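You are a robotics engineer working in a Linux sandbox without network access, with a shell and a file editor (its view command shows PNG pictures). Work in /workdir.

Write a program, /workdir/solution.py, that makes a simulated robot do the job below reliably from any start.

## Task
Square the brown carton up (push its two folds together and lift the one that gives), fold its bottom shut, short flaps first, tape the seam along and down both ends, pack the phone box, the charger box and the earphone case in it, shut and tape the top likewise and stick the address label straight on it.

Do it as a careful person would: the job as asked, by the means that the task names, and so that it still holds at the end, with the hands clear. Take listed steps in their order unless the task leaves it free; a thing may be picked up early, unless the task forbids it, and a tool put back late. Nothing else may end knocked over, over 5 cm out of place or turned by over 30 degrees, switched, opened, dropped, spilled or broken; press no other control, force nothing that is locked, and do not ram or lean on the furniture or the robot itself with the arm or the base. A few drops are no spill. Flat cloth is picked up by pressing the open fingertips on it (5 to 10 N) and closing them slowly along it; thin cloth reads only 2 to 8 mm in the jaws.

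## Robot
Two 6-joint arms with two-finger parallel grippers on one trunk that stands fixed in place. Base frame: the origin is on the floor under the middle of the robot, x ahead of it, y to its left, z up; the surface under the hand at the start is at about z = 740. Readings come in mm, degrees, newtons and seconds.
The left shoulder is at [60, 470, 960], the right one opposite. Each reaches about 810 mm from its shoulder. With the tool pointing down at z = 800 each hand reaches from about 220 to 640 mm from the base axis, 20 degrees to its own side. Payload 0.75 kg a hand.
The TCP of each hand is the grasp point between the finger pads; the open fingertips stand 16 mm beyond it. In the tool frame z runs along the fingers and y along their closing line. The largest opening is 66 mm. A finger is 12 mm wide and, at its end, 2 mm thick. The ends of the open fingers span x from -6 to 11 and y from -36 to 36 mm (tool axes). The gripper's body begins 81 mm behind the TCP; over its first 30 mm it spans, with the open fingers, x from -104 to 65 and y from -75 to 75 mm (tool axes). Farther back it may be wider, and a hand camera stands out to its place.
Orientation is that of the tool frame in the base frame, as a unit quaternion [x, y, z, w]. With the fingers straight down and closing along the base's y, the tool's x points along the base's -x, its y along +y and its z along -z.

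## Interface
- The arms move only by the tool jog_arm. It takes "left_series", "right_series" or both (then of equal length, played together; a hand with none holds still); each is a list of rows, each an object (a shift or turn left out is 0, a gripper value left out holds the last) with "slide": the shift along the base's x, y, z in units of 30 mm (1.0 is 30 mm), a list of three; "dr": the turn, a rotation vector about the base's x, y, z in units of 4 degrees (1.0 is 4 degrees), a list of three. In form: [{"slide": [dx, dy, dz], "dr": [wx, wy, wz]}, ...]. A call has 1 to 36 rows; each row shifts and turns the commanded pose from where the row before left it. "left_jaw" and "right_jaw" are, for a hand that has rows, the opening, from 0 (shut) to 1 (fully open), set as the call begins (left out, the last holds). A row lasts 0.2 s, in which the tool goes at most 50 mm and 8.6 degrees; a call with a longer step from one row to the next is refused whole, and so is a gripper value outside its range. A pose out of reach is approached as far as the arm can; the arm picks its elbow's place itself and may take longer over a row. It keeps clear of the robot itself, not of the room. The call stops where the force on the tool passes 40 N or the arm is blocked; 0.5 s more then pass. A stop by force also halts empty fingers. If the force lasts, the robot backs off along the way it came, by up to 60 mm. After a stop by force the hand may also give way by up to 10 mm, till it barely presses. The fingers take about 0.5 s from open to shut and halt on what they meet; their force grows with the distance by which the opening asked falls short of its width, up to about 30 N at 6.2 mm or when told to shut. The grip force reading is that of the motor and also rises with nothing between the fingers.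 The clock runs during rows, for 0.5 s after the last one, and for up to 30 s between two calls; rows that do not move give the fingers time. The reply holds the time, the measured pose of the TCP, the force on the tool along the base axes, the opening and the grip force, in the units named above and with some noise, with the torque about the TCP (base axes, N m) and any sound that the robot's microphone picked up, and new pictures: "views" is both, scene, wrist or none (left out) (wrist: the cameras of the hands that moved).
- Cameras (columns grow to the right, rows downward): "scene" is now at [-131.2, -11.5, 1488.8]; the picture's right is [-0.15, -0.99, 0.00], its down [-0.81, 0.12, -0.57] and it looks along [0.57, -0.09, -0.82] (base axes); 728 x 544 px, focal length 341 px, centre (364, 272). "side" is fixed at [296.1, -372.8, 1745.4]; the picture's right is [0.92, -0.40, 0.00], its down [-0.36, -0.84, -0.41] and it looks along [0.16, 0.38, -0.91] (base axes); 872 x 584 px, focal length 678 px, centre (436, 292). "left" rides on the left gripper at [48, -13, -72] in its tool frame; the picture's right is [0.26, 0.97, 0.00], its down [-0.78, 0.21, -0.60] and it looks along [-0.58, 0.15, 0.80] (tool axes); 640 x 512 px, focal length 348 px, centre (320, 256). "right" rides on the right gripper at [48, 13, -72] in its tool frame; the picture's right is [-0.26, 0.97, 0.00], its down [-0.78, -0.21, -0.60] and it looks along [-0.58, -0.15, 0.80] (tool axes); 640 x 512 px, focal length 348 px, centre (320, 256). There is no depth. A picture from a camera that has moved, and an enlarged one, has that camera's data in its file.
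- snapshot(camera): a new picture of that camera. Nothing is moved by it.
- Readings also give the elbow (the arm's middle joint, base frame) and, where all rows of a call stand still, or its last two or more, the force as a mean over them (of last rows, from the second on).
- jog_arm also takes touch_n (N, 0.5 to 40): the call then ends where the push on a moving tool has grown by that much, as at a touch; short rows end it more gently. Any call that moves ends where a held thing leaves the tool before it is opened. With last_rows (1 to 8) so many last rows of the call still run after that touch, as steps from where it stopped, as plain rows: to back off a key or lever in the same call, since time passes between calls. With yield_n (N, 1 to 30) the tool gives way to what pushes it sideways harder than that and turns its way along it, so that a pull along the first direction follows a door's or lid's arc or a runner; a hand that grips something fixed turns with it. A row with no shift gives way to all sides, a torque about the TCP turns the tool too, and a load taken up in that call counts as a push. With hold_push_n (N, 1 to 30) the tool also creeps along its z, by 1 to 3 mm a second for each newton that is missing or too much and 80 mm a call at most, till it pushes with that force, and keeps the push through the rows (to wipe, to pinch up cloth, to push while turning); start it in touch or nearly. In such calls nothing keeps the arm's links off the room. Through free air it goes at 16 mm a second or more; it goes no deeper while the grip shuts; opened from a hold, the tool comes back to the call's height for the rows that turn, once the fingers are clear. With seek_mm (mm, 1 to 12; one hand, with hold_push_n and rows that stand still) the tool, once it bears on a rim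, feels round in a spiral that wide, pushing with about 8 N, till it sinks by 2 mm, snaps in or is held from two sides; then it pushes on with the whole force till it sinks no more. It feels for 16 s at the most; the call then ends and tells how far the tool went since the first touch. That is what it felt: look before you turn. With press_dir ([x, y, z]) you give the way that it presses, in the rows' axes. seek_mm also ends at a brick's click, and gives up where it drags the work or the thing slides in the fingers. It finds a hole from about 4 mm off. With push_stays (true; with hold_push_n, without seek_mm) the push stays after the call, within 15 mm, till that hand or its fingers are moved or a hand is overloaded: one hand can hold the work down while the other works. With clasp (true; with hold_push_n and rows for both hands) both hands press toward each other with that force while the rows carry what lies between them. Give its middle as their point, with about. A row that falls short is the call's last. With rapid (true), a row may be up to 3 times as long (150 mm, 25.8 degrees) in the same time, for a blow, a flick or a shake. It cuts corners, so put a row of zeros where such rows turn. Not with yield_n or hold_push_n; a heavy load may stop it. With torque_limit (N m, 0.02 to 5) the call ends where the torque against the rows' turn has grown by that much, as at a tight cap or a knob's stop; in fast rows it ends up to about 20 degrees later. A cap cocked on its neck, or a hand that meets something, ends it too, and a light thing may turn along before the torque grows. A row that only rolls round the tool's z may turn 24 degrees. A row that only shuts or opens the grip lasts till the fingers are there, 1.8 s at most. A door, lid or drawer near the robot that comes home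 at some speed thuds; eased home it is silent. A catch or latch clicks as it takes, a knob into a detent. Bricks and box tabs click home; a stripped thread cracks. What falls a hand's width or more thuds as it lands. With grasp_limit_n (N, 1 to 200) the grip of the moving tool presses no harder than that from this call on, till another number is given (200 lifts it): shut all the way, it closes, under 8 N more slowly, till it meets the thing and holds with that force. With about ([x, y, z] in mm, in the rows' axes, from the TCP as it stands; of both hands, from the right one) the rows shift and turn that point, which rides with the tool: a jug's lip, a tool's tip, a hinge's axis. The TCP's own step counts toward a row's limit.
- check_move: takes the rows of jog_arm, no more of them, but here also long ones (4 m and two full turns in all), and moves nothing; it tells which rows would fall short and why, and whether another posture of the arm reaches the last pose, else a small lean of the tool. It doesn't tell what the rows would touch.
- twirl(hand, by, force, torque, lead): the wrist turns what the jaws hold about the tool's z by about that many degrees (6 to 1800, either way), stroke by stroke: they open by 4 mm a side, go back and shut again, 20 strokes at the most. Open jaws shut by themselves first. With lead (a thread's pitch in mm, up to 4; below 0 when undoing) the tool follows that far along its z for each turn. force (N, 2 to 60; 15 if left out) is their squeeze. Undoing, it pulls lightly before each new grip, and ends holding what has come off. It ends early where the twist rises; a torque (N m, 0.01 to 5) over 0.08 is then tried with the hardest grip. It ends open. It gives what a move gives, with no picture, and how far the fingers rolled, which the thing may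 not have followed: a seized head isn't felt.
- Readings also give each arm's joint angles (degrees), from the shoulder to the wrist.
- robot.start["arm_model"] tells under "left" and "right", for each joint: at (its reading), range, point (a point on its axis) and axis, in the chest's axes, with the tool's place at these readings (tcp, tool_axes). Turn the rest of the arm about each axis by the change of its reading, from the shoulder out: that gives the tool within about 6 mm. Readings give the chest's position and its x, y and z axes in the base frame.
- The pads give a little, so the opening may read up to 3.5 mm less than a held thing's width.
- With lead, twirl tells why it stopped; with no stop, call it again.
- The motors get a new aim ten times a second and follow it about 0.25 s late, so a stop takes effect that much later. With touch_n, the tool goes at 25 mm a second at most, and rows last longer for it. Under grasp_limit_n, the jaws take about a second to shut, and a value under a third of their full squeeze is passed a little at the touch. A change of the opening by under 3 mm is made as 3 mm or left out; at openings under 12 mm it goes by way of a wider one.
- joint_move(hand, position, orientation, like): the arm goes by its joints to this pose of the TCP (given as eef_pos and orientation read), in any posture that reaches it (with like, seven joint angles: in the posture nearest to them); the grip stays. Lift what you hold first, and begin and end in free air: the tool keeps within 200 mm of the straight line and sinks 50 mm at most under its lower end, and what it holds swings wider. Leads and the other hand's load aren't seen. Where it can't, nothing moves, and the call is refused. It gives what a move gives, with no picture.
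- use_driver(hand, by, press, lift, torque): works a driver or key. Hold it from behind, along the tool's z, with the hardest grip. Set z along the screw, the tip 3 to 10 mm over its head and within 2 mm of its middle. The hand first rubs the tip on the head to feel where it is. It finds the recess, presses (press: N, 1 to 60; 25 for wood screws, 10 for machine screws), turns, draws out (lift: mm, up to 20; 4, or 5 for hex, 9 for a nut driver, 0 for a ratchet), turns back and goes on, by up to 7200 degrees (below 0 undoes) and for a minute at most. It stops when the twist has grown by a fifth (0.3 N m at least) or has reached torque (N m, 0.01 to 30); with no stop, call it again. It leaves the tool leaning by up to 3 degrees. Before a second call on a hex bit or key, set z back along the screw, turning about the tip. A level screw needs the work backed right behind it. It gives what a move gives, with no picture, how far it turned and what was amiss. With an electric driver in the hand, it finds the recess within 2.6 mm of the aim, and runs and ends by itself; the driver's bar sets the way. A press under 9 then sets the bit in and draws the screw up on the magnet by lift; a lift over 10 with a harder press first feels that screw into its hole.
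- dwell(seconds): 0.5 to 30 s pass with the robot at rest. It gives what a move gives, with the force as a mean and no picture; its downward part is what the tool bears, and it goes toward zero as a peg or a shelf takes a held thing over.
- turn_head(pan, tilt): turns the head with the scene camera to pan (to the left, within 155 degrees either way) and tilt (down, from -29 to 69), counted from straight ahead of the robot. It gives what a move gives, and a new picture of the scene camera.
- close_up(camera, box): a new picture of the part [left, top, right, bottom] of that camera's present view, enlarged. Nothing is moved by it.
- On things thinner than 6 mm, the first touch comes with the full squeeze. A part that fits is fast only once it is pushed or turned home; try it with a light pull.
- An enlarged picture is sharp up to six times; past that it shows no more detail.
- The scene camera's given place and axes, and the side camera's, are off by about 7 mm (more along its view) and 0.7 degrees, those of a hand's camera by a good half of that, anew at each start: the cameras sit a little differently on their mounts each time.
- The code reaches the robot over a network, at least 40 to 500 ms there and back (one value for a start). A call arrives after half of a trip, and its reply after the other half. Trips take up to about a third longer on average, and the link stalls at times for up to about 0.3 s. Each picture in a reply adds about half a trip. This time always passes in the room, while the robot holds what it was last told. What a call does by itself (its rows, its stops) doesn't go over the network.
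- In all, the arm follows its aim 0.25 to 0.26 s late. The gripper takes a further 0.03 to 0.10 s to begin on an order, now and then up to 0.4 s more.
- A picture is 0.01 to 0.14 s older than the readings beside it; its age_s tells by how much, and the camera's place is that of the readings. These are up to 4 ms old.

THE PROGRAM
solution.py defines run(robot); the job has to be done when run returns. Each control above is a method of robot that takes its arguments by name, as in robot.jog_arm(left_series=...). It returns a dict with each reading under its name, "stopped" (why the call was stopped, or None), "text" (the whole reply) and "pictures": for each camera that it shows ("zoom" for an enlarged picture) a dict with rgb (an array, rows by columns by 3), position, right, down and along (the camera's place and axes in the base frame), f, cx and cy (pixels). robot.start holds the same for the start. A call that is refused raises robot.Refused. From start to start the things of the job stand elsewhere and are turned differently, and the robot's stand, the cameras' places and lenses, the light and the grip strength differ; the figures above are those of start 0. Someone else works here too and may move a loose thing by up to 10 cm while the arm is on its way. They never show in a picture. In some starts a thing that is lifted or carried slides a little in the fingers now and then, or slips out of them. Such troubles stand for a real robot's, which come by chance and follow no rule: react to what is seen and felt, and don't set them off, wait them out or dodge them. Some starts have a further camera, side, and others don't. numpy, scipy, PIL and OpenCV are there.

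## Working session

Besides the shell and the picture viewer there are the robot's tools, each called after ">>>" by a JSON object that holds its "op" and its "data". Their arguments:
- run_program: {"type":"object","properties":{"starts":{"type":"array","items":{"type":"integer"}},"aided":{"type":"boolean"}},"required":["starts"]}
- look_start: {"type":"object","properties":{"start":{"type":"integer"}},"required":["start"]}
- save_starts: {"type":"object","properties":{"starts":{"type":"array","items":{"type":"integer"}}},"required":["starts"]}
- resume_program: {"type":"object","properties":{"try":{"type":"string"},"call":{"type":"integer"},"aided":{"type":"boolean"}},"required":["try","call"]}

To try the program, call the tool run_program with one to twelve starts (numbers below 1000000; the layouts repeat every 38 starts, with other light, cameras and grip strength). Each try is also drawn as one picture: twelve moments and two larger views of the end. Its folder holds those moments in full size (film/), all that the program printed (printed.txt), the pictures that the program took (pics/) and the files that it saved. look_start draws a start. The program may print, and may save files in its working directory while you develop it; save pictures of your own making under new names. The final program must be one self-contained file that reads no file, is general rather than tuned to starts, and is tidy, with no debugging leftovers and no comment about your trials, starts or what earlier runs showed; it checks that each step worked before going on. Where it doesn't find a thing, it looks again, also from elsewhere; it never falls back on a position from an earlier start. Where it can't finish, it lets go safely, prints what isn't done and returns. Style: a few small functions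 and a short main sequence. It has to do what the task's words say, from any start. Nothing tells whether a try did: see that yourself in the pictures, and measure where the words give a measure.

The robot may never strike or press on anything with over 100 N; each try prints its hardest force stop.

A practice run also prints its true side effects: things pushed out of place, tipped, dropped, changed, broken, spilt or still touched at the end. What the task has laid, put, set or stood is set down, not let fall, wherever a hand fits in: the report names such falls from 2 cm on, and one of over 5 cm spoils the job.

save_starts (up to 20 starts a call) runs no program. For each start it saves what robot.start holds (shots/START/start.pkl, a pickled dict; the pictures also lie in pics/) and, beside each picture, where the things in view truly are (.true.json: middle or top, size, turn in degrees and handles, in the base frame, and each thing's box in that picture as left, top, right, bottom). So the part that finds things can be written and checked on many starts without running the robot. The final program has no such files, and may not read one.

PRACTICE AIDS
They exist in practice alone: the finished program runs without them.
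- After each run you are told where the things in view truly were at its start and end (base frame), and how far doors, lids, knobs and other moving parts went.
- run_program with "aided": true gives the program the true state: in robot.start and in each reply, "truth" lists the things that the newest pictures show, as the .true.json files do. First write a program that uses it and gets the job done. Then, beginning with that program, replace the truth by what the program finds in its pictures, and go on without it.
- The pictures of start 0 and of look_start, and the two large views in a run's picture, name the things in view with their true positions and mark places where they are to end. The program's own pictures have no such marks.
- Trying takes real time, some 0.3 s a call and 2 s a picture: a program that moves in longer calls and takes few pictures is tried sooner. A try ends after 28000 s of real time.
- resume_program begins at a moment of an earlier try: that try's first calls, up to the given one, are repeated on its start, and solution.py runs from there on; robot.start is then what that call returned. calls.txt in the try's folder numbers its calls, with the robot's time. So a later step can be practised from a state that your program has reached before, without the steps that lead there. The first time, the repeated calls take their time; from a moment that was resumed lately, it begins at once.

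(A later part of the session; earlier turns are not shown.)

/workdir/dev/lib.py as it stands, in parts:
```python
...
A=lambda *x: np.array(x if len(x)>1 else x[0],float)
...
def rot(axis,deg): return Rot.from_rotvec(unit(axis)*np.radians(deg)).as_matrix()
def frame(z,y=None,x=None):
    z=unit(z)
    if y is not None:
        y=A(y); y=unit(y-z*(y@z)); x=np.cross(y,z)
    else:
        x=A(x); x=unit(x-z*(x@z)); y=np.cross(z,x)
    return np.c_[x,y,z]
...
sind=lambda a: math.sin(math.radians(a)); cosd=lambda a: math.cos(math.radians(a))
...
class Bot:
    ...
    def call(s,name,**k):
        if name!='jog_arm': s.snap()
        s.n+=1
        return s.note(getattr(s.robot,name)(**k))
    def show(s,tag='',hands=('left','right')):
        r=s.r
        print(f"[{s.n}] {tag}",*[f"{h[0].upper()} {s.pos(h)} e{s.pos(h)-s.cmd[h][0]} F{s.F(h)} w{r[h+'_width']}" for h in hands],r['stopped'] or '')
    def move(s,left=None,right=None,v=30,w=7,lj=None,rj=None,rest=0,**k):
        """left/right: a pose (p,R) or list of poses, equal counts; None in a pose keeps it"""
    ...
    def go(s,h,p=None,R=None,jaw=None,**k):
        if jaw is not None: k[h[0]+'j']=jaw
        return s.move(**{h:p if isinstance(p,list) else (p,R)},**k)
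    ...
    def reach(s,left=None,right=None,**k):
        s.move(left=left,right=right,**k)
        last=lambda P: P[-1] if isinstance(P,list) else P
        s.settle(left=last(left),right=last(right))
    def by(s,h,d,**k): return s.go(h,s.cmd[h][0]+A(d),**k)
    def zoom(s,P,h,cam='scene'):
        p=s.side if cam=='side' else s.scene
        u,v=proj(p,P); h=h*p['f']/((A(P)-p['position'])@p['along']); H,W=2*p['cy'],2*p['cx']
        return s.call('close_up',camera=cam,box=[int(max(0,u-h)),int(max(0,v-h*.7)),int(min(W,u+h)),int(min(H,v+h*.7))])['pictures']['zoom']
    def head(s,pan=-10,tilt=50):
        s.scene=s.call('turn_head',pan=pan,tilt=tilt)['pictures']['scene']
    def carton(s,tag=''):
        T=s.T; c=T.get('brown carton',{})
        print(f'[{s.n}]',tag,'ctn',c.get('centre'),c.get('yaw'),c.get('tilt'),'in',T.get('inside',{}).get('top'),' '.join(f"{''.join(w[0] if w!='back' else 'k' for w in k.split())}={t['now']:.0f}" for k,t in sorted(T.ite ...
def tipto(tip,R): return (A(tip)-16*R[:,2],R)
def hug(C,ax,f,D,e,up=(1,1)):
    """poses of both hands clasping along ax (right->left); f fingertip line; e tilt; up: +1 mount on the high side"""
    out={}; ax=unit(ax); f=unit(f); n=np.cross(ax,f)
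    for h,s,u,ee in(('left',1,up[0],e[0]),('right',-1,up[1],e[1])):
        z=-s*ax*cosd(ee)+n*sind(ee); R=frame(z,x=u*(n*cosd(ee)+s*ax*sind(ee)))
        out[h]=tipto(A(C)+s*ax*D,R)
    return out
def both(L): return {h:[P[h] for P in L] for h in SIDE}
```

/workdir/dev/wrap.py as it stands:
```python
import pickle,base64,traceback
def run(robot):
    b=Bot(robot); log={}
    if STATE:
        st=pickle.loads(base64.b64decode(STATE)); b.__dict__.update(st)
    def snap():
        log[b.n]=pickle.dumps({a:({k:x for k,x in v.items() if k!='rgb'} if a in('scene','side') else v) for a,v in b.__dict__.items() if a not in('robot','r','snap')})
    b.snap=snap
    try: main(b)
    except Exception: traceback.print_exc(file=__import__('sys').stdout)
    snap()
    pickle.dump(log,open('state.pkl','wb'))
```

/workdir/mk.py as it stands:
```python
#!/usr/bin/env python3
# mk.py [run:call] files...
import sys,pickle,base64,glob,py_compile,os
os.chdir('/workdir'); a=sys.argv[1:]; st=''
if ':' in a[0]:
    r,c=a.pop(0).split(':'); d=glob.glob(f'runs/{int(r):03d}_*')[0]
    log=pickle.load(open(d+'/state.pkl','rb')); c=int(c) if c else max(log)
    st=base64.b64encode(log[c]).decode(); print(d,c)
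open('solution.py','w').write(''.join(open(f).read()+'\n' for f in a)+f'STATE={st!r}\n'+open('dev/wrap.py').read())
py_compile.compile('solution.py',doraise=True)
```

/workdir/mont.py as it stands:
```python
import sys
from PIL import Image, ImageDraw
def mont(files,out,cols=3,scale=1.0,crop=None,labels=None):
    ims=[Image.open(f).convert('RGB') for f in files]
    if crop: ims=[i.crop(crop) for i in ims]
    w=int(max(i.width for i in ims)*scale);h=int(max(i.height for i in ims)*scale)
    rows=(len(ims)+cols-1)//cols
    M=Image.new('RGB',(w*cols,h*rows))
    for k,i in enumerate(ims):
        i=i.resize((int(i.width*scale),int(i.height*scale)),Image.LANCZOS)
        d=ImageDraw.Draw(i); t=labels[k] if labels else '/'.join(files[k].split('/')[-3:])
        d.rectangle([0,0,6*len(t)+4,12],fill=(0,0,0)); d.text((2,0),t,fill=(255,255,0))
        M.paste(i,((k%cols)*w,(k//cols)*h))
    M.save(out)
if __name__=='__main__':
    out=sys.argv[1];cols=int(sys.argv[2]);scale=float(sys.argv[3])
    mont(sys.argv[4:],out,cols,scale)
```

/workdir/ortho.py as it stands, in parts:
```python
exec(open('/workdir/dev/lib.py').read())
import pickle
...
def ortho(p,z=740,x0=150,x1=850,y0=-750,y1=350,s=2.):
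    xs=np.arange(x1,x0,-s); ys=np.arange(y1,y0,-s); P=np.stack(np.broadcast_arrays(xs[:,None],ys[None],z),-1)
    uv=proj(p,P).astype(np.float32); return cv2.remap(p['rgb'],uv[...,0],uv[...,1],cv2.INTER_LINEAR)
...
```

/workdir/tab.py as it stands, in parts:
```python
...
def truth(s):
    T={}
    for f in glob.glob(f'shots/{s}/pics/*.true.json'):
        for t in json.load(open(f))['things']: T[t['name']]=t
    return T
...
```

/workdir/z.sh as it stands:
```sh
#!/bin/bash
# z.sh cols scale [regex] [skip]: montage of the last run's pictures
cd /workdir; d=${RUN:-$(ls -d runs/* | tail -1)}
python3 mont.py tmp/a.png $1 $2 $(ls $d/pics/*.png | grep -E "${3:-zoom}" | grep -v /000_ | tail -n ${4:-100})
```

View /workdir/tmp/a.png

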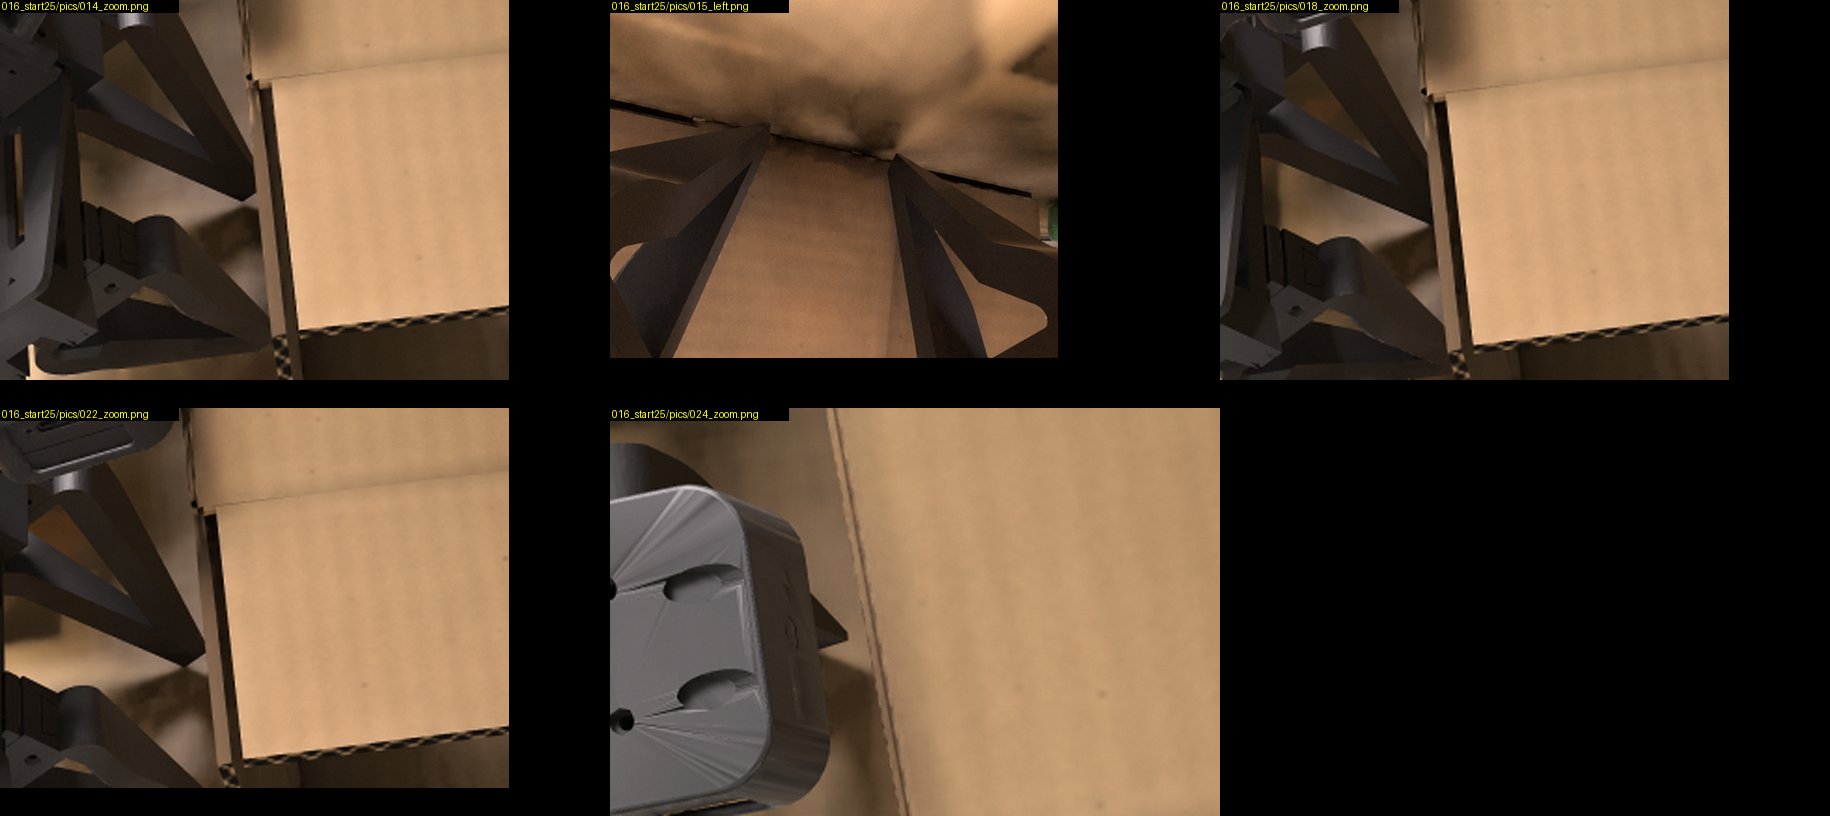

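```bash
cd /workdir; cat > dev/e8.py <<'E'
def main(b):
    RR=b.cmd['right'][1]
    p0=b.cmd['right'][0]-(0,150*(1-cosd(95)),140*(sind(95)-sind(2)))
    arc=lambda a,r=140:(p0+(0,150*(1-cosd(a)),r*(sind(a)-sind(2))),RR)
    b.move(left=[(b.cmd['left'][0]+(0,50,10),None),(b.cmd['left'][0]+(0,100,70),None)],right=[arc(92,146)]*2,v=15); b.carton(); b.show()
    b.go('right',[arc(a,146) for a in range(95,116,5)],v=10); b.carton(); b.show()
    b.go('right',[arc(a,146) for a in range(110,94,-5)]+[arc(92,185)],v=10); b.carton(); b.show()
    b.by('right',(0,-80,10),v=15); b.carton('rel')
    c=A(b.T['brown carton']['centre']); th=b.T['left wall']['now']
    C=c+(0,-77*cosd(th),77*sind(th)); print(C)
    H=hug(C,Y,X,150,(25,25))
    b.move(left=H['left'],right=H['right'],v=15); b.carton('pre')
    b.reach(**hug(C,Y,X,125,(25,25))); b.show(); b.carton()
    for D in (115,108,100):
        b.move(**hug(C,Y,X,D,(25,25)),v=4,rest=2); b.show(str(D)); b.carton()
    b.move(**hug(C+(0,0,100),Y,X,D,(25,25)),v=10,rest=1); b.show('lift'); b.carton()
    C2=A(400,-150,910)
    b.move(**both([hug(C+(0,0,100)+(C2-C-(0,0,100))*a/90,Y,rot(Y,a)@X,D,(25-a/4,25-a/4)) for a in range(10,91,10)]),w=5,rest=1); b.show('rolled'); b.carton()
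    b.zoom(C2,250)
    b.move(**hug((400,-150,862),Y,-Z,D,(2,2)),v=6,rest=1); b.show('down'); b.carton()
    b.move(**hug((400,-150,866),Y,-Z,150,(2,2)),v=6,rest=1); b.show('free'); b.carton()
    b.zoom(C2,250);b.zoom(C2,250,'side')
E
python3 - <<'E'
import re
s=open('/workdir/dev/lib.py').read()
s=s.replace('''' '.join(f"{''.join(w[0] if w!='back' else 'k' for w in k.split())}={t['now']:.0f}" for k,t in sorted(T.items()) if 'now' in t))''','''' '.join(f"{''.join(w[0] if w!='back' else 'k' for w in k.split())}={t['now']:.0f}" for k,t in sorted(T.items()) if abs(t.get('now',0))>=0.5))''')
open('/workdir/dev/lib.py','w').write(s)
E
./mk.py 15:9 dev/lib.py dev/g.py dev/e8.py
```

```text
runs/015_start25 9
```

>>> {"op": "resume_program", "data": {"try": "runs/015_start25", "call": 9, "aided": true}}

```text
start 25: the program ran to its end; ended at 63 s after 19 calls; force stops 0; side effects: none; picture: runs/017_start25/film.png
truly, at the start (base frame, mm): brown carton middle [430.0, -145.0, 742.0], turned -90.0 degrees; phone box middle [320.0, 80.0, 757.0], turned -88.0 degrees; brown carton inside top [388.0, -145.0, 818.0], turned -90.0 degrees; charger box middle [396.0, 152.0, 757.0], turned 4.0 degrees; earphone case middle [604.0, -40.0, 752.0], turned -114.0 degrees; address label middle [585.0, 80.0, 815.0], turned -90.0 degrees; brown carton back wall middle [430.0, -295.0, 751.0], turned to 178.0 degrees (shut 90.0, open 0.0); brown carton back top flap middle [516.0, -295.0, 751.0], turned to 0.0 degrees (shut 90.0, open 0.0); brown carton back bottom flap middle [344.0, -295.0, 751.0], turned to 0.0 degrees (shut 90.0, open 0.0); brown carton front top flap middle [516.0, -145.0, 742.0], turned to 0.0 degrees (shut 90.0, open 0.0);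 brown carton left wall middle [430.0, -110.0, 748.0], turned to 2.0 degrees (shut 90.0, open 0.0); brown carton left top flap middle [512.0, -110.0, 748.0], turned to 0.0 degrees (shut 90.0, open 0.0); brown carton front bottom flap middle [344.0, -145.0, 742.0], turned to 0.0 degrees (shut 90.0, open 0.0); brown carton left bottom flap middle [348.0, -110.0, 748.0], turned to 0.0 degrees (shut 90.0, open 0.0); blue tape gun middle [464.0, -543.0, 769.0], turned 5.0 degrees; yellow test lead middle [325.0, 336.0, 743.0]
truly, at the end (base frame, mm): brown carton middle [416.0, 1.0, 742.0], turned -89.0 degrees; phone box middle [309.0, 177.0, 757.0], turned -89.0 degrees; brown carton inside top [374.0, 0.0, 818.0], turned -89.0 degrees; charger box middle [396.0, 152.0, 757.0], turned 4.0 degrees; earphone case middle [604.0, -40.0, 752.0], turned -114.0 degrees; address label middle [585.0, 80.0, 815.0], turned -90.0 degrees; brown carton left wall middle [416.0, 40.0, 769.0], turned to 17.9 degrees (shut 90.0, open 0.0); brown carton left bottom flap middle [333.0, 39.0, 768.0], turned to 0.8 degrees (shut 90.0, open 0.0); brown carton front bottom flap middle [330.0, 0.0, 742.0], turned to 0.2 degrees (shut 90.0, open 0.0); brown carton left top flap middle [498.0, 42.0, 768.0], turned to 0.2 degrees (shut 90.0, open 0.0); brown carton front top flap middle [503.0, 3.0, 742.0], turned to 0.2 degrees (shut 90.0, open 0.0); brown carton back wall middle [419.0, -141.0, 792.0], turned to 162.1 degrees (shut 90.0, open 0.0); brown carton right wall middle [420.0, -181.0, 765.0], turned to 17.9 degrees (shut 90.0, open 0.0); brown carton back bottom flap middle [333.0, -143.0, 792.0], turned to 0.0 degrees (shut 90.0, open 0.0); brown carton right bottom flap middle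 [338.0, -182.0, 765.0], turned to -0.0 degrees (shut 90.0, open 0.0); brown carton right top flap middle [502.0, -179.0, 765.0], turned to -0.0 degrees (shut 90.0, open 0.0)
truly, parts that move: brown carton back wall turns from 90 (shut) to 0 (open) degrees: 178 at the start, 86.1 to 178 on the way, 162.1 at the end; brown carton back top flap turns from 90 (shut) to 0 (open) degrees: 0 at the start, 0 to 0 on the way, 0 at the end; brown carton back bottom flap turns from 90 (shut) to 0 (open) degrees: 0 at the start, 0 to 0 on the way, 0 at the end; brown carton front top flap turns from 90 (shut) to 0 (open) degrees: 0 at the start, 0 to 0.2 on the way, 0.2 at the end; brown carton left wall turns from 90 (shut) to 0 (open) degrees: 2 at the start, 2 to 93.9 on the way, 17.9 at the end; brown carton left top flap turns from 90 (shut) to 0 (open) degrees: 0 at the start, 0 to 0.2 on the way, 0.2 at the end; brown carton front bottom flap turns from 90 (shut) to 0 (open) degrees: 0 at the start, 0 to 1.1 on the way, 0.2 at the end; brown carton left bottom flap turns from 90 (shut) to 0 (open) degrees: 0 at the start, 0 to 1 on the way, 0.8 at the end
-78.0, 742.0] -86.0 0 in [386.0, -143.0, 818.0] kw=90 fbf=1 lbf=1 lw=90 rw=90
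[11]  L [426.1  67.9 820. ] e[ -3.6   1.  -10.4] F[ 7.  -5.7 -6.2] w52.8 R [ 431.9 -201.   881.9] e[-1.5 -5.7 -0.1] F[-6.7 -4.4  1.8] w52.8 
[12]  ctn [424.0, -76.0, 742.0] -86.0 0 in [386.0, -143.0, 818.0] kw=135 fbf=1 lbf=1 lw=45 rw=45
[12]  L [425.7  68.1 820.6] e[-4.   1.2 -9.8] F[ 6.4 -5.4 -5.3] w52.8 R [ 430.6 -255.8  923.9] e[-2.8 -2.3 -9.3] F[ 0.8  0.9 -6.4] w52.8 
[13] rel ctn [424.0, -76.0, 742.0] -86.0 0 in [386.0, -143.0, 818.0] kw=135 fbf=1 lbf=1 lw=45 rw=45
[ 424.  -130.1  796.8]
[14] pre ctn [418.0, -32.0, 742.0] -86.0 0 in [376.0, -35.0, 819.0] kw=156 lbf=1 lw=24 rw=24
[18]  L [423.4   9.9 803.1] e[-3.5  3.2 -0.1] F[-5.6  3.9  3.3] w52.8 R [ 422.9 -269.8  803.1] e[ 0.2 -0.   2.4] F[-2.9  0.   3.8] w52.8 
[18]  ctn [416.0, -1.0, 742.0] -89.0 0 in [374.0, -1.0, 818.0] kw=162 lbf=1 lw=18 rw=18
[19] 115 L [420.2   3.6 804.1] e[-3.8  4.2  0.5] F[-4.7  5.7  4.5] w52.8 R [ 422.6 -263.1  803.4] e[-1.4 -3.5 -0.2] F[-3.2 -2.9  2.3] w52.8 
[19]  ctn [416.0, 1.0, 742.0] -89.0 0 in [374.0, 0.0, 818.0] kw=163 lbf=1 lw=17 rw=17
[20] 108 L [420.9  -4.1 804.6] e[-3.1  3.5  1. ] F[-5.5  6.4  4.8] w52.8 R [ 420.6 -254.4  803.8] e[-3.4 -1.8  0.2] F[-1.5 -0.7 -1.5] w52.8 
[20]  ctn [416.0, 1.0, 742.0] -89.0 0 in [374.0, 0.0, 818.0] kw=164 lbf=1 lw=16 rw=16
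[21] 100 L [421.4 -11.7 804.2] e[-2.6  3.9  0.6] F[-6.6  6.4  4.8] w52.8 R [ 419.8 -245.9  803.6] e[-4.2 -1.3  0. ] F[-1.  -1.7 -0.8] w52.8 
[21]  ctn [416.0, 1.0, 742.0] -89.0 0 in [374.0, 0.0, 818.0] kw=164 lbf=1 lw=16 rw=16
[22] lift L [421.6 -13.3 887.9] e[ -2.4   2.3 -15.7] F[ 5.9 -4.3 -5.3] w52.8 R [ 422.8 -246.   897.8] e[-1.2 -1.4 -5.8] F[ 2.2  1.3 -6.1] w52.8 
[22]  ctn [416.0, 1.0, 742.0] -89.0 0 in [374.0, 0.0, 818.0] kw=162 lbf=1 lw=18 rw=18
[23] rolled L [400.6 -31.9 898.1] e[ -0.1   2.1 -11.9] F[ 7.6 -4.3 -6.3] w52.8 R [ 401.5 -265.7  908.4] e[ 0.8  0.3 -1.6] F[ 5.7 -0.3 -5.9] w52.8 
[23]  ctn [416.0, 1.0, 742.0] -89.0 0 in [374.0, 0.0, 818.0] kw=162 lbf=1 lw=18 rw=18
[25] down L [399.1 -32.1 862.6] e[-1.5  1.9  0.6] F[-5.   4.   5.1] w52.8 R [ 399.5 -266.9  866.1] e[-1.1 -0.9  4.1] F[-4.1  0.1  4.6] w52.8 
[25]  ctn [416.0, 1.0, 742.0] -89.0 0 in [374.0, 0.0, 818.0] kw=162 lbf=1 lw=18 rw=18
[26] free L [397.6  16.6 855. ] e[ -3.    0.6 -11. ] F[ 5.9 -6.  -7.6] w52.8 R [ 398.1 -314.4  866.5] e[-2.5  1.6  0.5] F[-3.2  1.7 -0.4] w52.8 
[26]  ctn [416.0, 1.0, 742.0] -89.0 0 in [374.0, 0.0, 818.0] kw=162 lbf=1 lw=18 rw=18
```

```bash
cd /workdir; head -8 $(ls -d runs/* | tail -1)/printed.txt;  ./z.sh 3 0.7 'zoom|left'
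```

```text
[10]  ctn [427.0, -144.0, 742.0] -92.0 1 in [386.0, -143.0, 818.0] kw=86 lw=94 rw=94
[10]  L [426.6  67.6 819.9] e[ -3.1   0.7 -10.5] F[ 8.2 -5.2 -6.1] w52.8 R [ 439.9 -254.9  906.6] e[ 6.5 -1.4 11. ] F[ 2.4 -0.7 10. ] w52.8 
[11]  ctn [424.0, -78.0, 742.0] -86.0 0 in [386.0, -143.0, 818.0] kw=90 fbf=1 lbf=1 lw=90 rw=90
[11]  L [426.1  67.9 820. ] e[ -3.6   1.  -10.4] F[ 7.  -5.7 -6.2] w52.8 R [ 431.9 -201.   881.9] e[-1.5 -5.7 -0.1] F[-6.7 -4.4  1.8] w52.8 
[12]  ctn [424.0, -76.0, 742.0] -86.0 0 in [386.0, -143.0, 818.0] kw=135 fbf=1 lbf=1 lw=45 rw=45
[12]  L [425.7  68.1 820.6] e[-4.   1.2 -9.8] F[ 6.4 -5.4 -5.3] w52.8 R [ 430.6 -255.8  923.9] e[-2.8 -2.3 -9.3] F[ 0.8  0.9 -6.4] w52.8 
[13] rel ctn [424.0, -76.0, 742.0] -86.0 0 in [386.0, -143.0, 818.0] kw=135 fbf=1 lbf=1 lw=45 rw=45
[ 424.  -130.1  796.8]
```

View /workdir/tmp/a.png

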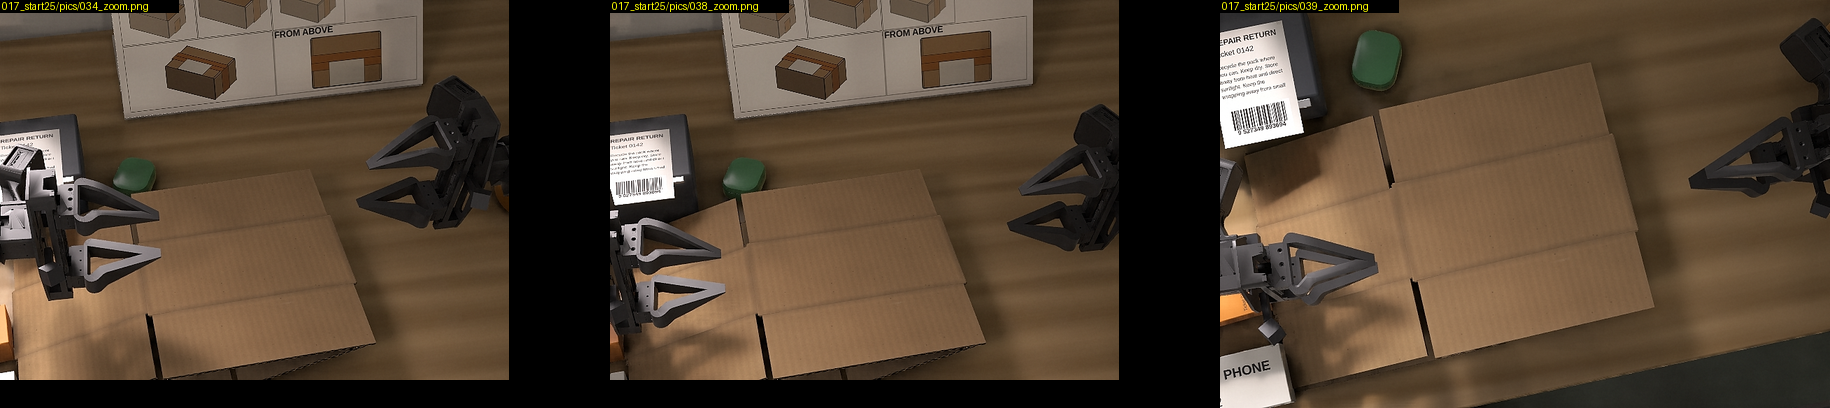

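```bash
cd /workdir
cat > dev/e9.py <<'E'
def main(b):
    RL=frame((0,-.6,-1),x=(0,1,-1)); RR=frame((0,1,-.8),x=(0,-1,-1))
    b.move(left=[(b.cmd['left'][0]+(0,50,10),None),(b.cmd['left'][0]+(0,100,70),None),(A(430,20,980),RL)],v=20); b.carton()
    def wall(side,s,th=None):
        c=A(b.T['brown carton']['centre']); th=b.T['left wall']['now'] if th is None else th
        return c+(0,side*112-s*cosd(th),s*sind(th))
    first=True
    for top in (115,130,145,160):
        th=b.T['left wall']['now']
        if th<85:
            n=lambda a:A(0,-sind(a),-cosd(a))
            b.go('right',[tipto(wall(-1,135)+n(th)*40+(0,-60,80),RR),tipto(wall(-1,135)+(0,-40,0),RR)])
            b.go('right',[tipto(wall(-1,135,a)+n(a)*6,RR) for a in np.linspace(th,92,8)],v=10); b.carton('held')
        th=b.T['left wall']['now']
        arc=lambda a:tipto(wall(1,153,a)+(0,-70,0),RL)
        b.go('left',arc(th)[0]+(0,0,50),RL)
        b.go('left',arc(th)[0]+(0,0,-3),v=8); b.show('press')
        b.go('right',[(b.cmd['right'][0]+(0,-20,40 if first else 0),None),(A(430,-430,950),None)]); first=False; b.carton('left holds')
        b.go('left',[(arc(a)[0]+(0,0,-3),RL) for a in np.linspace(th,top,10)],v=10); b.carton(f'bent {top}')
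        b.go('left',[(arc(a)[0]+(0,0,15),RL) for a in np.linspace(top,95,10)]+[(arc(95)[0]+(0,0,70),RL)],v=10); b.carton('free')
        b.call('dwell',seconds=10); b.carton('later')
E
./mk.py 15:9 dev/lib.py dev/g.py dev/e9.py
```

```text
runs/015_start25 9
```

>>> {"op": "resume_program", "data": {"try": "runs/015_start25", "call": 9, "aided": true}}

```text
start 25: the program ran to its end; ended at 153 s after 30 calls; force stops 0; side effects: none; picture: runs/018_start25/film.png
truly, at the start (base frame, mm): brown carton middle [430.0, -145.0, 742.0], turned -90.0 degrees; phone box middle [320.0, 80.0, 757.0], turned -88.0 degrees; brown carton inside top [388.0, -145.0, 818.0], turned -90.0 degrees; charger box middle [396.0, 152.0, 757.0], turned 4.0 degrees; earphone case middle [604.0, -40.0, 752.0], turned -114.0 degrees; address label middle [585.0, 80.0, 815.0], turned -90.0 degrees; brown carton back wall middle [430.0, -295.0, 751.0], turned to 178.0 degrees (shut 90.0, open 0.0); brown carton back top flap middle [516.0, -295.0, 751.0], turned to 0.0 degrees (shut 90.0, open 0.0); brown carton back bottom flap middle [344.0, -295.0, 751.0], turned to 0.0 degrees (shut 90.0, open 0.0); brown carton front top flap middle [516.0, -145.0, 742.0], turned to 0.0 degrees (shut 90.0, open 0.0); brown carton left wall middle [430.0, -110.0, 748.0], turned to 2.0 degrees (shut 90.0, open 0.0); brown carton left top flap middle [512.0, -110.0, 748.0], turned to 0.0 degrees (shut 90.0, open 0.0); brown carton front bottom flap middle [344.0, -145.0, 742.0], turned to 0.0 degrees (shut 90.0, open 0.0); brown carton left bottom flap middle [348.0, -110.0, 748.0], turned to 0.0 degrees (shut 90.0, open 0.0); blue tape gun middle [464.0, -543.0, 769.0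], turned 5.0 degrees; yellow test lead middle [325.0, 336.0, 743.0]
truly, at the end (base frame, mm): brown carton middle [452.0, -92.0, 742.0], turned -81.0 degrees; phone box middle [307.0, 153.0, 757.0], turned -81.0 degrees; charger box middle [396.0, 152.0, 757.0], turned 3.0 degrees; earphone case middle [609.0, -39.0, 752.0], turned -115.0 degrees; address label middle [585.0, 80.0, 817.0], turned -90.0 degrees; brown carton back wall middle [451.0, -85.0, 895.0], turned to 87.3 degrees (shut 90.0, open 0.0); brown carton back top flap middle [536.0, -71.0, 896.0], turned to -0.7 degrees (shut 90.0, open 0.0); brown carton back bottom flap middle [366.0, -99.0, 895.0], turned to 0.0 degrees (shut 90.0, open 0.0); brown carton left wall middle [433.0, 22.0, 819.0], turned to 92.7 degrees (shut 90.0, open 0.0); blue tape gun middle [464.0, -543.0, 769.0], turned 5.0 degrees; brown carton left top flap middle [515.0, 35.0, 819.0], turned to 0.8 degrees (shut 90.0, open 0.0); brown carton left bottom flap middle [352.0, 7.0, 819.0], turned to 1.3 degrees (shut 90.0, open 0.0); brown carton right bottom flap middle [388.0, -212.0, 818.0], turned to 0.0 degrees (shut 90.0, open 0.0); brown carton right wall middle [470.0, -199.0, 819.0], turned to 92.7 degrees (shut 90.0, open 0.0); brown carton right top flap middle [551.0, -186.0, 819.0], turned to -0.2 degrees (shut 90.0, open 0.0); brown carton front top flap middle [537.0, -78.0, 742.0], turned to 1.1 degrees (shut 90.0, open 0.0)
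truly, parts that move: brown carton back wall turns from 90 (shut) to 0 (open) degrees: 178 at the start, 45 to 178 on the way, 87.3 at the end; brown carton back top flap turns from 90 (shut) to 0 (open) degrees: 0 at the start, -2.3 to 0 on the way, -0.7 at the end; brown carton back bottom flap turns from 90 (shut) to 0 (open) degrees: 0 at the start, 0 to 0 on the way, 0 at the end; brown carton front top flap turns from 90 (shut) to 0 (open) degrees: 0 at the start, 0 to 2.2 on the way, 1.1 at the end; brown carton left wall turns from 90 (shut) to 0 (open) degrees: 2 at the start, 2 to 135 on the way, 92.7 at the end; brown carton left top flap turns from 90 (shut) to 0 (open) degrees: 0 at the start, -3.2 to 2.4 on the way, 0.8 at the end; brown carton front bottom flap turns from 90 (shut) to 0 (open) degrees: 0 at the start, 0 to 0.3 on the way, 0.2 at the end; brown carton left bottom flap turns from 90 (shut) to 0 (open) degrees: 0 at the start, 0 to 1.7 on the way, 1.3 at the end
, 818.0] kw=84 lw=96 rw=96
[12] press L [428.3 -76.5 918.1] e[ 1.3 -0.1 13.4] F[ 3.  -0.8 14.9] w53.5 R [ 441.5 -249.   905. ] e[ 8.1 -3.4 15.6] F[ 0.5 -3.7 18.1] w52.8 
[13] left holds ctn [422.0, -146.0, 742.0] -94.0 0 in [386.0, -143.0, 818.0] kw=85 lw=95 rw=95
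[14] bent 115 ctn [422.0, -146.0, 742.0] -94.0 0 in [386.0, -143.0, 818.0] kw=64 lw=116 rw=116
UNREACH left [422.  -82.4 978.1] -2
[15] free ctn [420.0, -142.0, 742.0] -92.0 0 in [386.0, -143.0, 818.0] kw=122 lw=58 rw=58
[16] later ctn [420.0, -142.0, 742.0] -92.0 0 in [386.0, -143.0, 818.0] kw=122 lw=58 rw=58
[18] held ctn [423.0, -98.0, 742.0] -87.0 0 in [386.0, -143.0, 818.0] kw=108 lw=72 rw=72
UNREACH left [422.5 -89.2 964.5] -3
UNREACH left [423.  -96.1 943.3] -3
[20] press L [421.3 -89.9 886.5] e[ -1.7   6.2 -11.4] F[ 6.5 -9.1  3.2] w52.8 R [ 416.2 -269.7  881.1] e[-3.8 -1.9 -6. ] F[ 1.9 -0.5 -6.3] w52.8 
[21] left holds ctn [422.0, -58.0, 742.0] -87.0 0 in [386.0, -143.0, 818.0] kw=129 lbf=2 lw=51 rw=51
[22] bent 130 ctn [417.0, -38.0, 742.0] -82.0 0 in [376.0, -44.0, 818.0] kw=136 lbf=2 lw=44 rw=51
[23] free ctn [417.0, -38.0, 742.0] -82.0 0 in [376.0, -44.0, 818.0] kw=136 lbf=2 lw=44 rw=51
[24] later ctn [417.0, -38.0, 742.0] -82.0 0 in [376.0, -44.0, 818.0] kw=136 lbf=2 lw=44 rw=51
[26] held ctn [419.0, -31.0, 753.0] -82.0 6 in [376.0, -28.0, 830.0] kw=99 lbf=2 lw=81 rw=81
[28] press L [419.2   0.2 918.3] e[0.2 3.6 4.4] F[ 4.4 -3.1 12.5] w53.2 R [ 418.6 -170.4  886.2] e[ 1.6 -6.6 -0.9] F[-2.8 -5.2  0.8] w52.8 
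[29] left holds ctn [417.0, -27.0, 742.0] -83.0 0 in [375.0, -32.0, 818.0] kw=96 lbf=2 lw=84 rw=84
[30] bent 145 ctn [455.0, -37.0, 850.0] -67.0 44 in [416.0, 9.0, 914.0] kw=45 lbf=1 ltf=1 lw=135 rw=135
[32] free ctn [451.0, -63.0, 742.0] -75.0 0 in [410.0, -74.0, 818.0] kw=77 lbf=1 lw=103 rw=103
[33] later ctn [451.0, -63.0, 742.0] -75.0 0 in [410.0, -74.0, 818.0] kw=77 lbf=1 lw=103 rw=103
[35] press L [452.3  25.1 916.4] e[ 1.3  3.2 14.7] F[ 3.8 -1.6 17.2] w53.2 R [ 430.1 -430.7  952.7] e[ 0.1 -0.7  2.7] F[-0.2  0.  -0.2] w52.8 
[36] left holds ctn [451.0, -63.0, 742.0] -75.0 0 in [411.0, -74.0, 818.0] kw=79 ftf=1 lbf=1 ltf=-3 lw=101 rw=101
[37] bent 160 ctn [454.0, -78.0, 805.0] -79.0 31 in [413.0, -44.0, 875.0] ktf=-2 kw=45 ftf=2 lbf=1 ltf=2 lw=135 rw=135
[38] free ctn [452.0, -92.0, 742.0] -81.0 0 in [413.0, -44.0, 875.0] ktf=-1 kw=87 ftf=1 lbf=1 ltf=1 lw=93 rw=93
[39] later ctn [452.0, -92.0, 742.0] -81.0 0 in [413.0, -44.0, 875.0] ktf=-1 kw=87 ftf=1 lbf=1 ltf=1 lw=93 rw=93
```

```bash
cd /workdir
cat tab.py; cat ortho.py; python3 - <<'E'
import json,glob,collections
c=collections.Counter()
for s in range(38):
    names=set()
    for f in glob.glob(f'/workdir/shots/{s}/pics/*.true.json'):
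        for t in json.load(open(f))['things']: names.add(t['name'])
    c.update(names)
print(c)
E
```

```text
import json,glob,pickle,numpy as np
def truth(s):
    T={}
    for f in glob.glob(f'shots/{s}/pics/*.true.json'):
        for t in json.load(open(f))['things']: T[t['name']]=t
    return T
if __name__=='__main__':
  for s in range(38):
    T=truth(s)
    for n in ['blue tape gun','brown carton','dust brush']:
        if n in T:
            t=dict(T[n]); t.pop('box',None); t.pop('name'); print(s,n,t)
exec(open('/workdir/dev/lib.py').read())
import pickle
from PIL import Image
def ortho(p,z=740,x0=150,x1=850,y0=-750,y1=350,s=2.):
    xs=np.arange(x1,x0,-s); ys=np.arange(y1,y0,-s); P=np.stack(np.broadcast_arrays(xs[:,None],ys[None],z),-1)
    uv=proj(p,P).astype(np.float32); return cv2.remap(p['rgb'],uv[...,0],uv[...,1],cv2.INTER_LINEAR)
if __name__=='__main__':
    import sys
    ims=[]
    for s in map(int,sys.argv[1:]):
        d=pickle.load(open(f'shots/{s}/start.pkl','rb')); im=ortho(d['pictures']['side'],s=2.5)
        im=np.clip(255*(im/255.)**0.7,0,255).astype(np.uint8)
        for x in range(200,850,100): cv2.line(im,(0,int((850-x)/2.5)),(999,int((850-x)/2.5)),(0,255,255) if x==400 else (0,120,120),1)
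        for y in range(-700,350,100): cv2.line(im,(int((350-y)/2.5),0),(int((350-y)/2.5),999),(0,255,255) if y==0 else (0,120,120),1)
        cv2.putText(im,str(s),(4,18),0,0.6,(255,255,0),2); ims.append(im)
    Image.fromarray(np.vstack([np.hstack(ims[i:i+4]) for i in range(0,len(ims),4)])).save('tmp/a.png')
Counter({'charger box': 38, 'brown carton back wall': 38, 'address label': 38, 'brown carton left wall': 38, 'phone box': 38, 'brown carton left bottom flap': 38, 'brown carton inside': 38, 'brown carton back bottom flap': 38, 'earphone case': 38, 'brown carton front bottom flap': 38, 'brown carton front top flap': 37, 'brown carton left top flap': 36, 'yellow test lead': 35, 'brown carton back top flap': 31, 'brown carton': 31, 'white test lead': 23, 'label feeder': 23, 'blue tape gun': 7, 'bench supply': 1, 'dust brush': 1, 'white usb plug': 1})
```

```bash
cd /workdir; cat > lay.py <<'E'
exec(open('/workdir/dev/lib.py').read())
from tab import truth
from ortho import ortho
import pickle,sys
from PIL import Image
S=3.2
def px(P): return (int((350-P[1])/S),int((850-P[0])/S))
def rect(im,c,yaw,a,b,col):
    R=rot(Z,yaw)[:2,:2]; pts=np.array([px(A(c[:2])+R@A(i*a/2,j*b/2)) for i,j in((1,1),(1,-1),(-1,-1),(-1,1))]); cv2.polylines(im,[pts],True,col,1)
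ims=[]
for s in map(int,sys.argv[1:]):
    T=truth(s); d=pickle.load(open(f'shots/{s}/start.pkl','rb')); im=ortho(d['pictures']['side'],s=S)
    im=np.clip(255*(im/255.)**0.7,0,255).astype(np.uint8)
    for x in range(200,850,200): cv2.line(im,px((x,350)),px((x,-750)),(0,120,120),1)
    for y in range(-600,350,200): cv2.line(im,px((850,y)),px((150,y)),(0,200,200) if y==0 else (0,120,120),1)
    w=T['brown carton back wall']; ax=A(w['axis']); yaw=math.degrees(math.atan2(ax[1],ax[0]))+90; u=rot(Z,yaw)@X
    rect(im,A(w['centre'])-u*75,yaw,370,248,(255,255,0))
    for n,col in(('phone box',(255,255,255)),('charger box',(255,0,0)),('earphone case',(0,255,0)),('address label',(0,0,255))):
        t=T[n]; rect(im,t['centre'],t['yaw'],*t['size'][:2],col)
    cv2.putText(im,str(s),(4,18),0,0.6,(255,255,0),2); ims.append(im)
while len(ims)%5: ims.append(ims[0]*0)
Image.fromarray(np.vstack([np.hstack(ims[i:i+5]) for i in range(0,len(ims),5)])).save('tmp/a.png')
E
python3 lay.py $(seq 0 19); cp tmp/a.png tmp/lay0.png; python3 lay.py $(seq 20 37); cp tmp/a.png tmp/lay1.png
```

```text
(no output)
```

View /workdir/tmp/lay0.png

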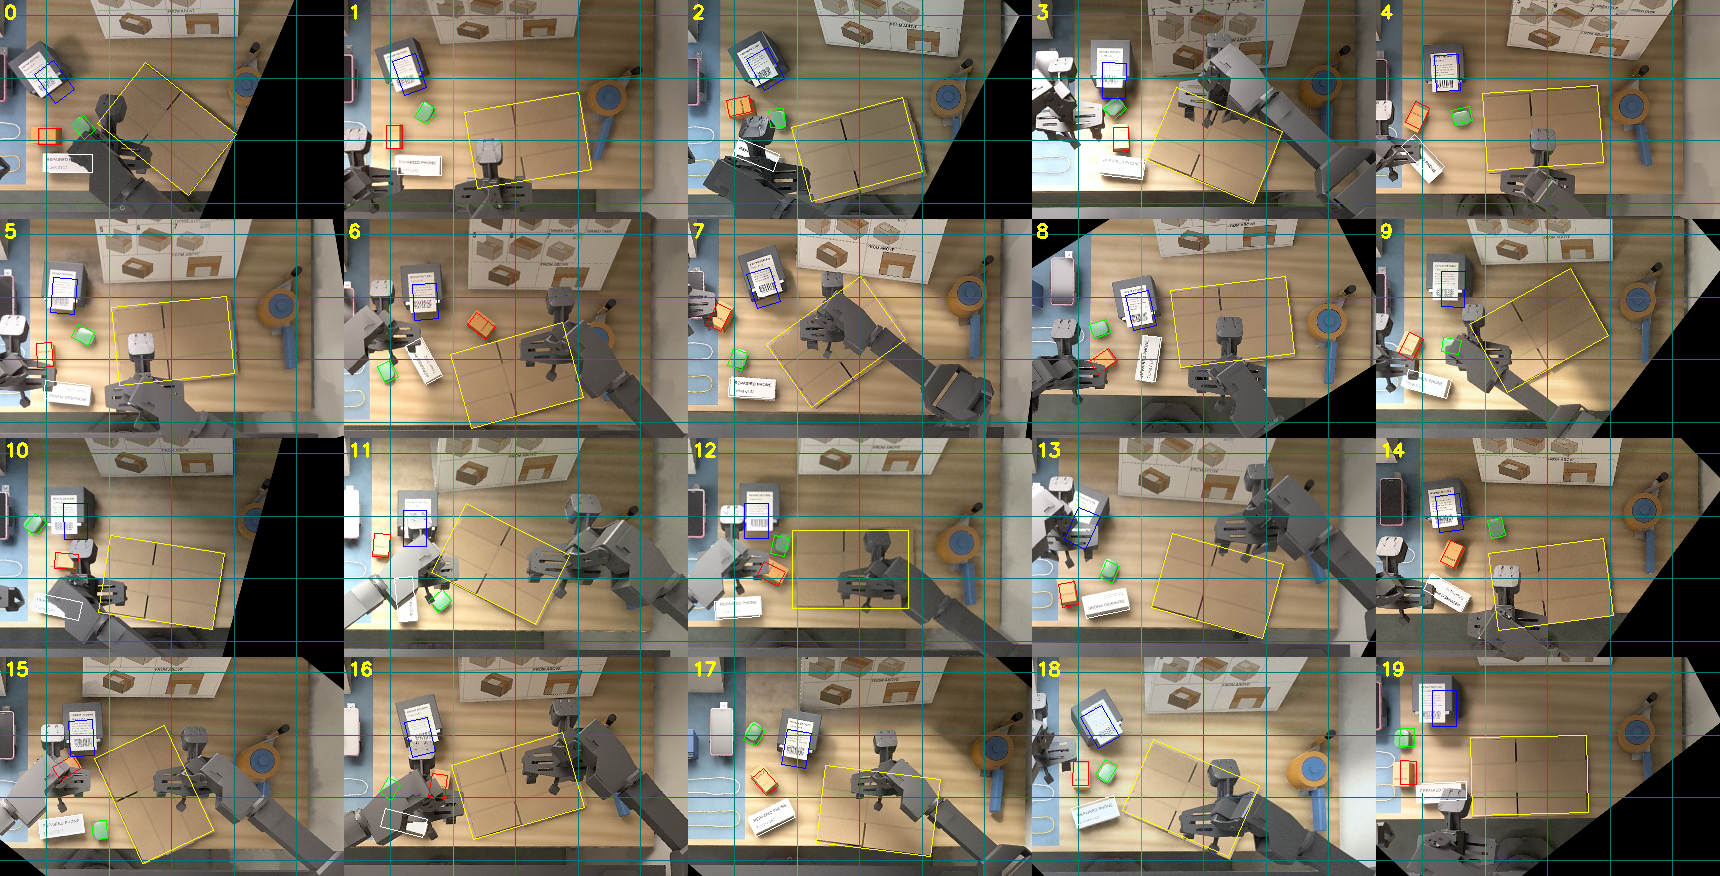

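View /workdir/tmp/lay1.png

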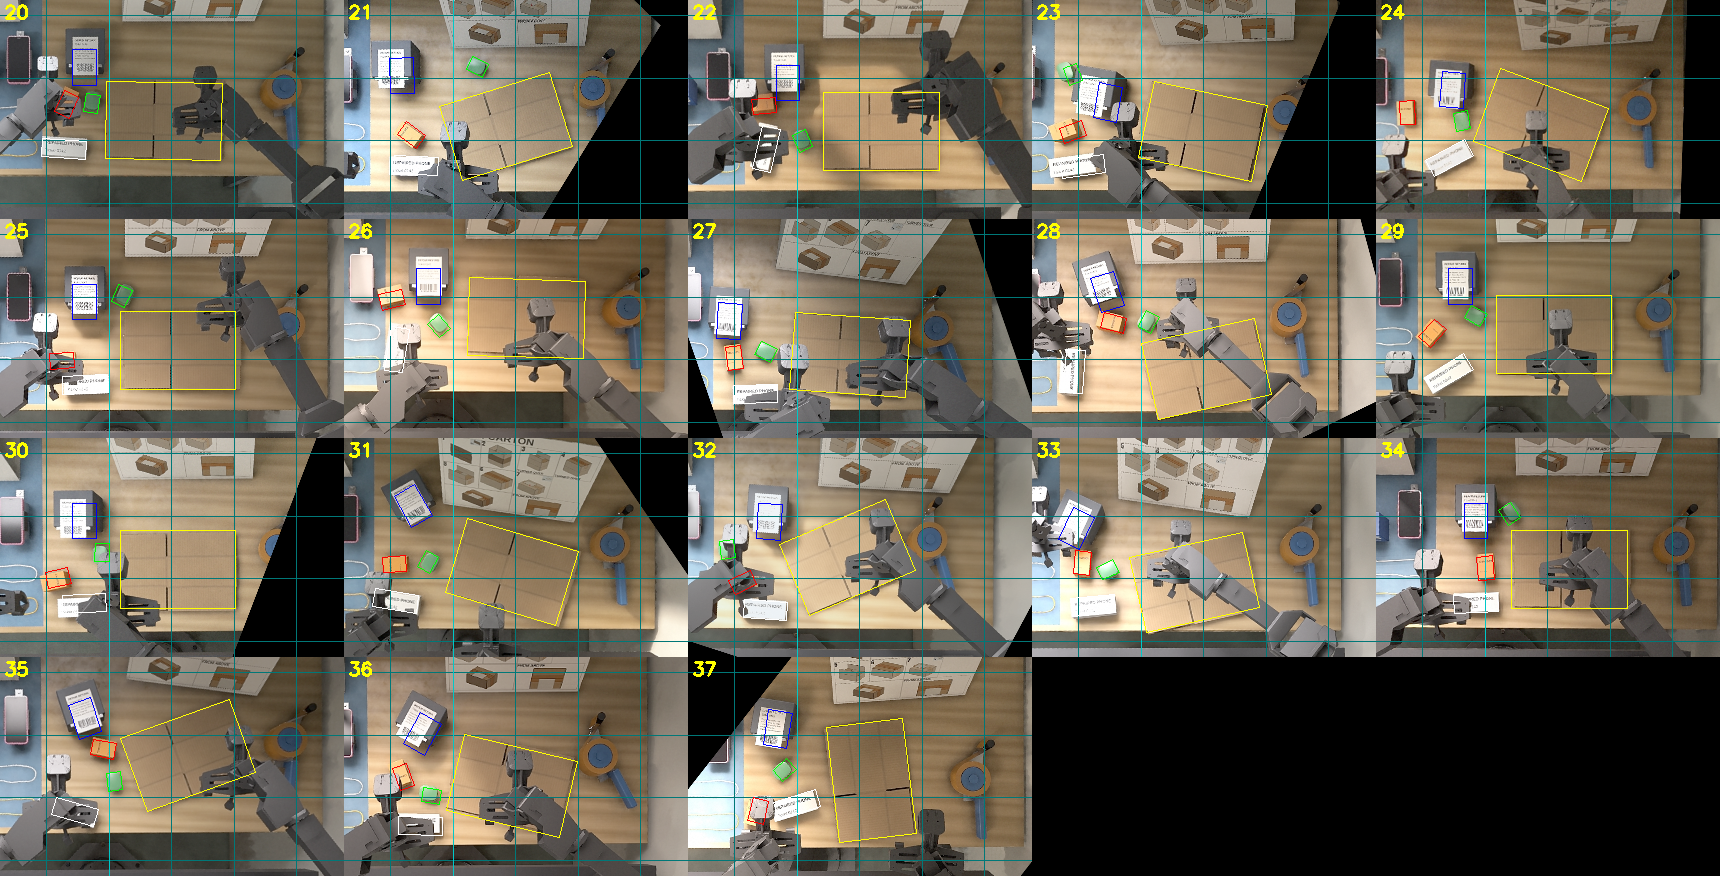

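```bash
cd /workdir; cat > dev/e10.py <<'E'
def flat_pose(b):
    w=b.T['back wall']; ax=A(w['axis']); yaw=math.degrees(math.atan2(ax[1],ax[0]))+90; u=rot(Z,yaw)@X
    return A(w['centre'])-u*75,yaw
def wall(b,side,s,th=None):
    c=A(b.T['brown carton']['centre']); th=b.T['left wall']['now'] if th is None else th
    return c+(0,side*112-s*cosd(th),s*sind(th))
def main(b):
    RL=frame((0,-1,-1.1),x=(0,1,-1)); RR=frame((0,0.5,-1),x=(0,-1,0))
    c,yaw=flat_pose(b)
    def pair(c,dz): return dict(left=tipto(c+(0,150,dz),RL),right=tipto(c+(0,-130,dz),RR))
    b.move(**pair(c,100),lj=0.8,rj=0.8); b.head(-10,50)
    b.reach(**pair(c,20)); b.move(**pair(c,-4),v=8); b.show('press')
    b.move(**pair(c+(-40,0,0),-4),v=8); b.show('drag'); b.carton()
    b.move(**pair(c+(-40,0,0),40),v=20)
    c,yaw=flat_pose(b); print(c,yaw); c[2]=740
    pl=c+(0,215,22); pr=c+(0,-210,19)
    b.move(left=(pl+(0,0,40),RL),right=(pr+(0,0,40),RR))
    b.reach(left=(pl,RL),right=(pr,RR))
    b.move(left=(b.cmd['left'][0]+(0,-22,-2),None),right=(b.cmd['right'][0]+(0,18,0),None),v=4,rest=1)
    p0=b.cmd['right'][0]+(0,6,0)
    arc=lambda a:(p0+(0,150*(1-cosd(a)),140*(sind(a)-sind(2))),RR)
    b.go('right',[arc(a) for a in range(5,91,5)],v=12); b.carton(); b.show()
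    b.move(left=[(b.cmd['left'][0]+(0,50,10),None),(b.cmd['left'][0]+(0,100,70),None),(b.cmd['left'][0]+(0,60,200),RL)],v=25); b.carton()
    th=b.T['left wall']['now']
    arc=lambda a,dz:tipto(wall(b,1,153,a)+(0,-45,dz),RL)
    b.go('left',*arc(th,40)); b.go('left',*arc(th,-3),v=8); b.show('press')
    b.go('right',[(b.cmd['right'][0]+(0,-20,40),None),(A(400,-400,950),None)]); b.carton('left holds')
    b.go('left',[arc(a,-3) for a in np.linspace(th,133,10)],v=10); b.carton('bent'); b.show()
    b.go('left',[arc(a,15) for a in np.linspace(133,92,10)]+[arc(92,70)],v=10); b.carton('free')
    th=b.T['left wall']['now']; C=(wall(b,1,77)+wall(b,-1,77))/2
    H=hug(C,Y,X,150,(25,25))
    b.move(left=[(b.cmd['left'][0]+(0,110,0),None),H['left']],right=[(None,None),H['right']],v=25); b.carton('pre')
    b.reach(**hug(C,Y,X,130,(25,25))); b.show(); b.carton()
    for D in (108,100):
        b.move(**hug(C,Y,X,D,(25,25)),v=4,rest=2); b.show(str(D)); b.carton()
    b.move(**hug(C+(0,0,100),Y,X,D,(25,25)),v=10,rest=1); b.show('lift'); b.carton()
    C2=A(400,-170,910)
    b.move(**both([hug(C+(0,0,100)+(C2-C-(0,0,100))*a/90,Y,rot(Y,a)@X,D,(25-a/4,25-a/4)) for a in range(10,91,10)]),w=5,rest=1); b.show('rolled'); b.carton()
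    b.zoom(C2,250)
    b.move(**hug((400,-170,862),Y,-Z,D,(2,2)),v=6,rest=1); b.show('down'); b.carton()
    b.move(**hug((400,-170,866),Y,-Z,150,(2,2)),v=6,rest=1); b.show('free'); b.carton()
    b.zoom(C2,250);b.zoom(C2,250,'side')
E
./mk.py dev/lib.py dev/g.py dev/e10.py
```

```text
(no output)
```

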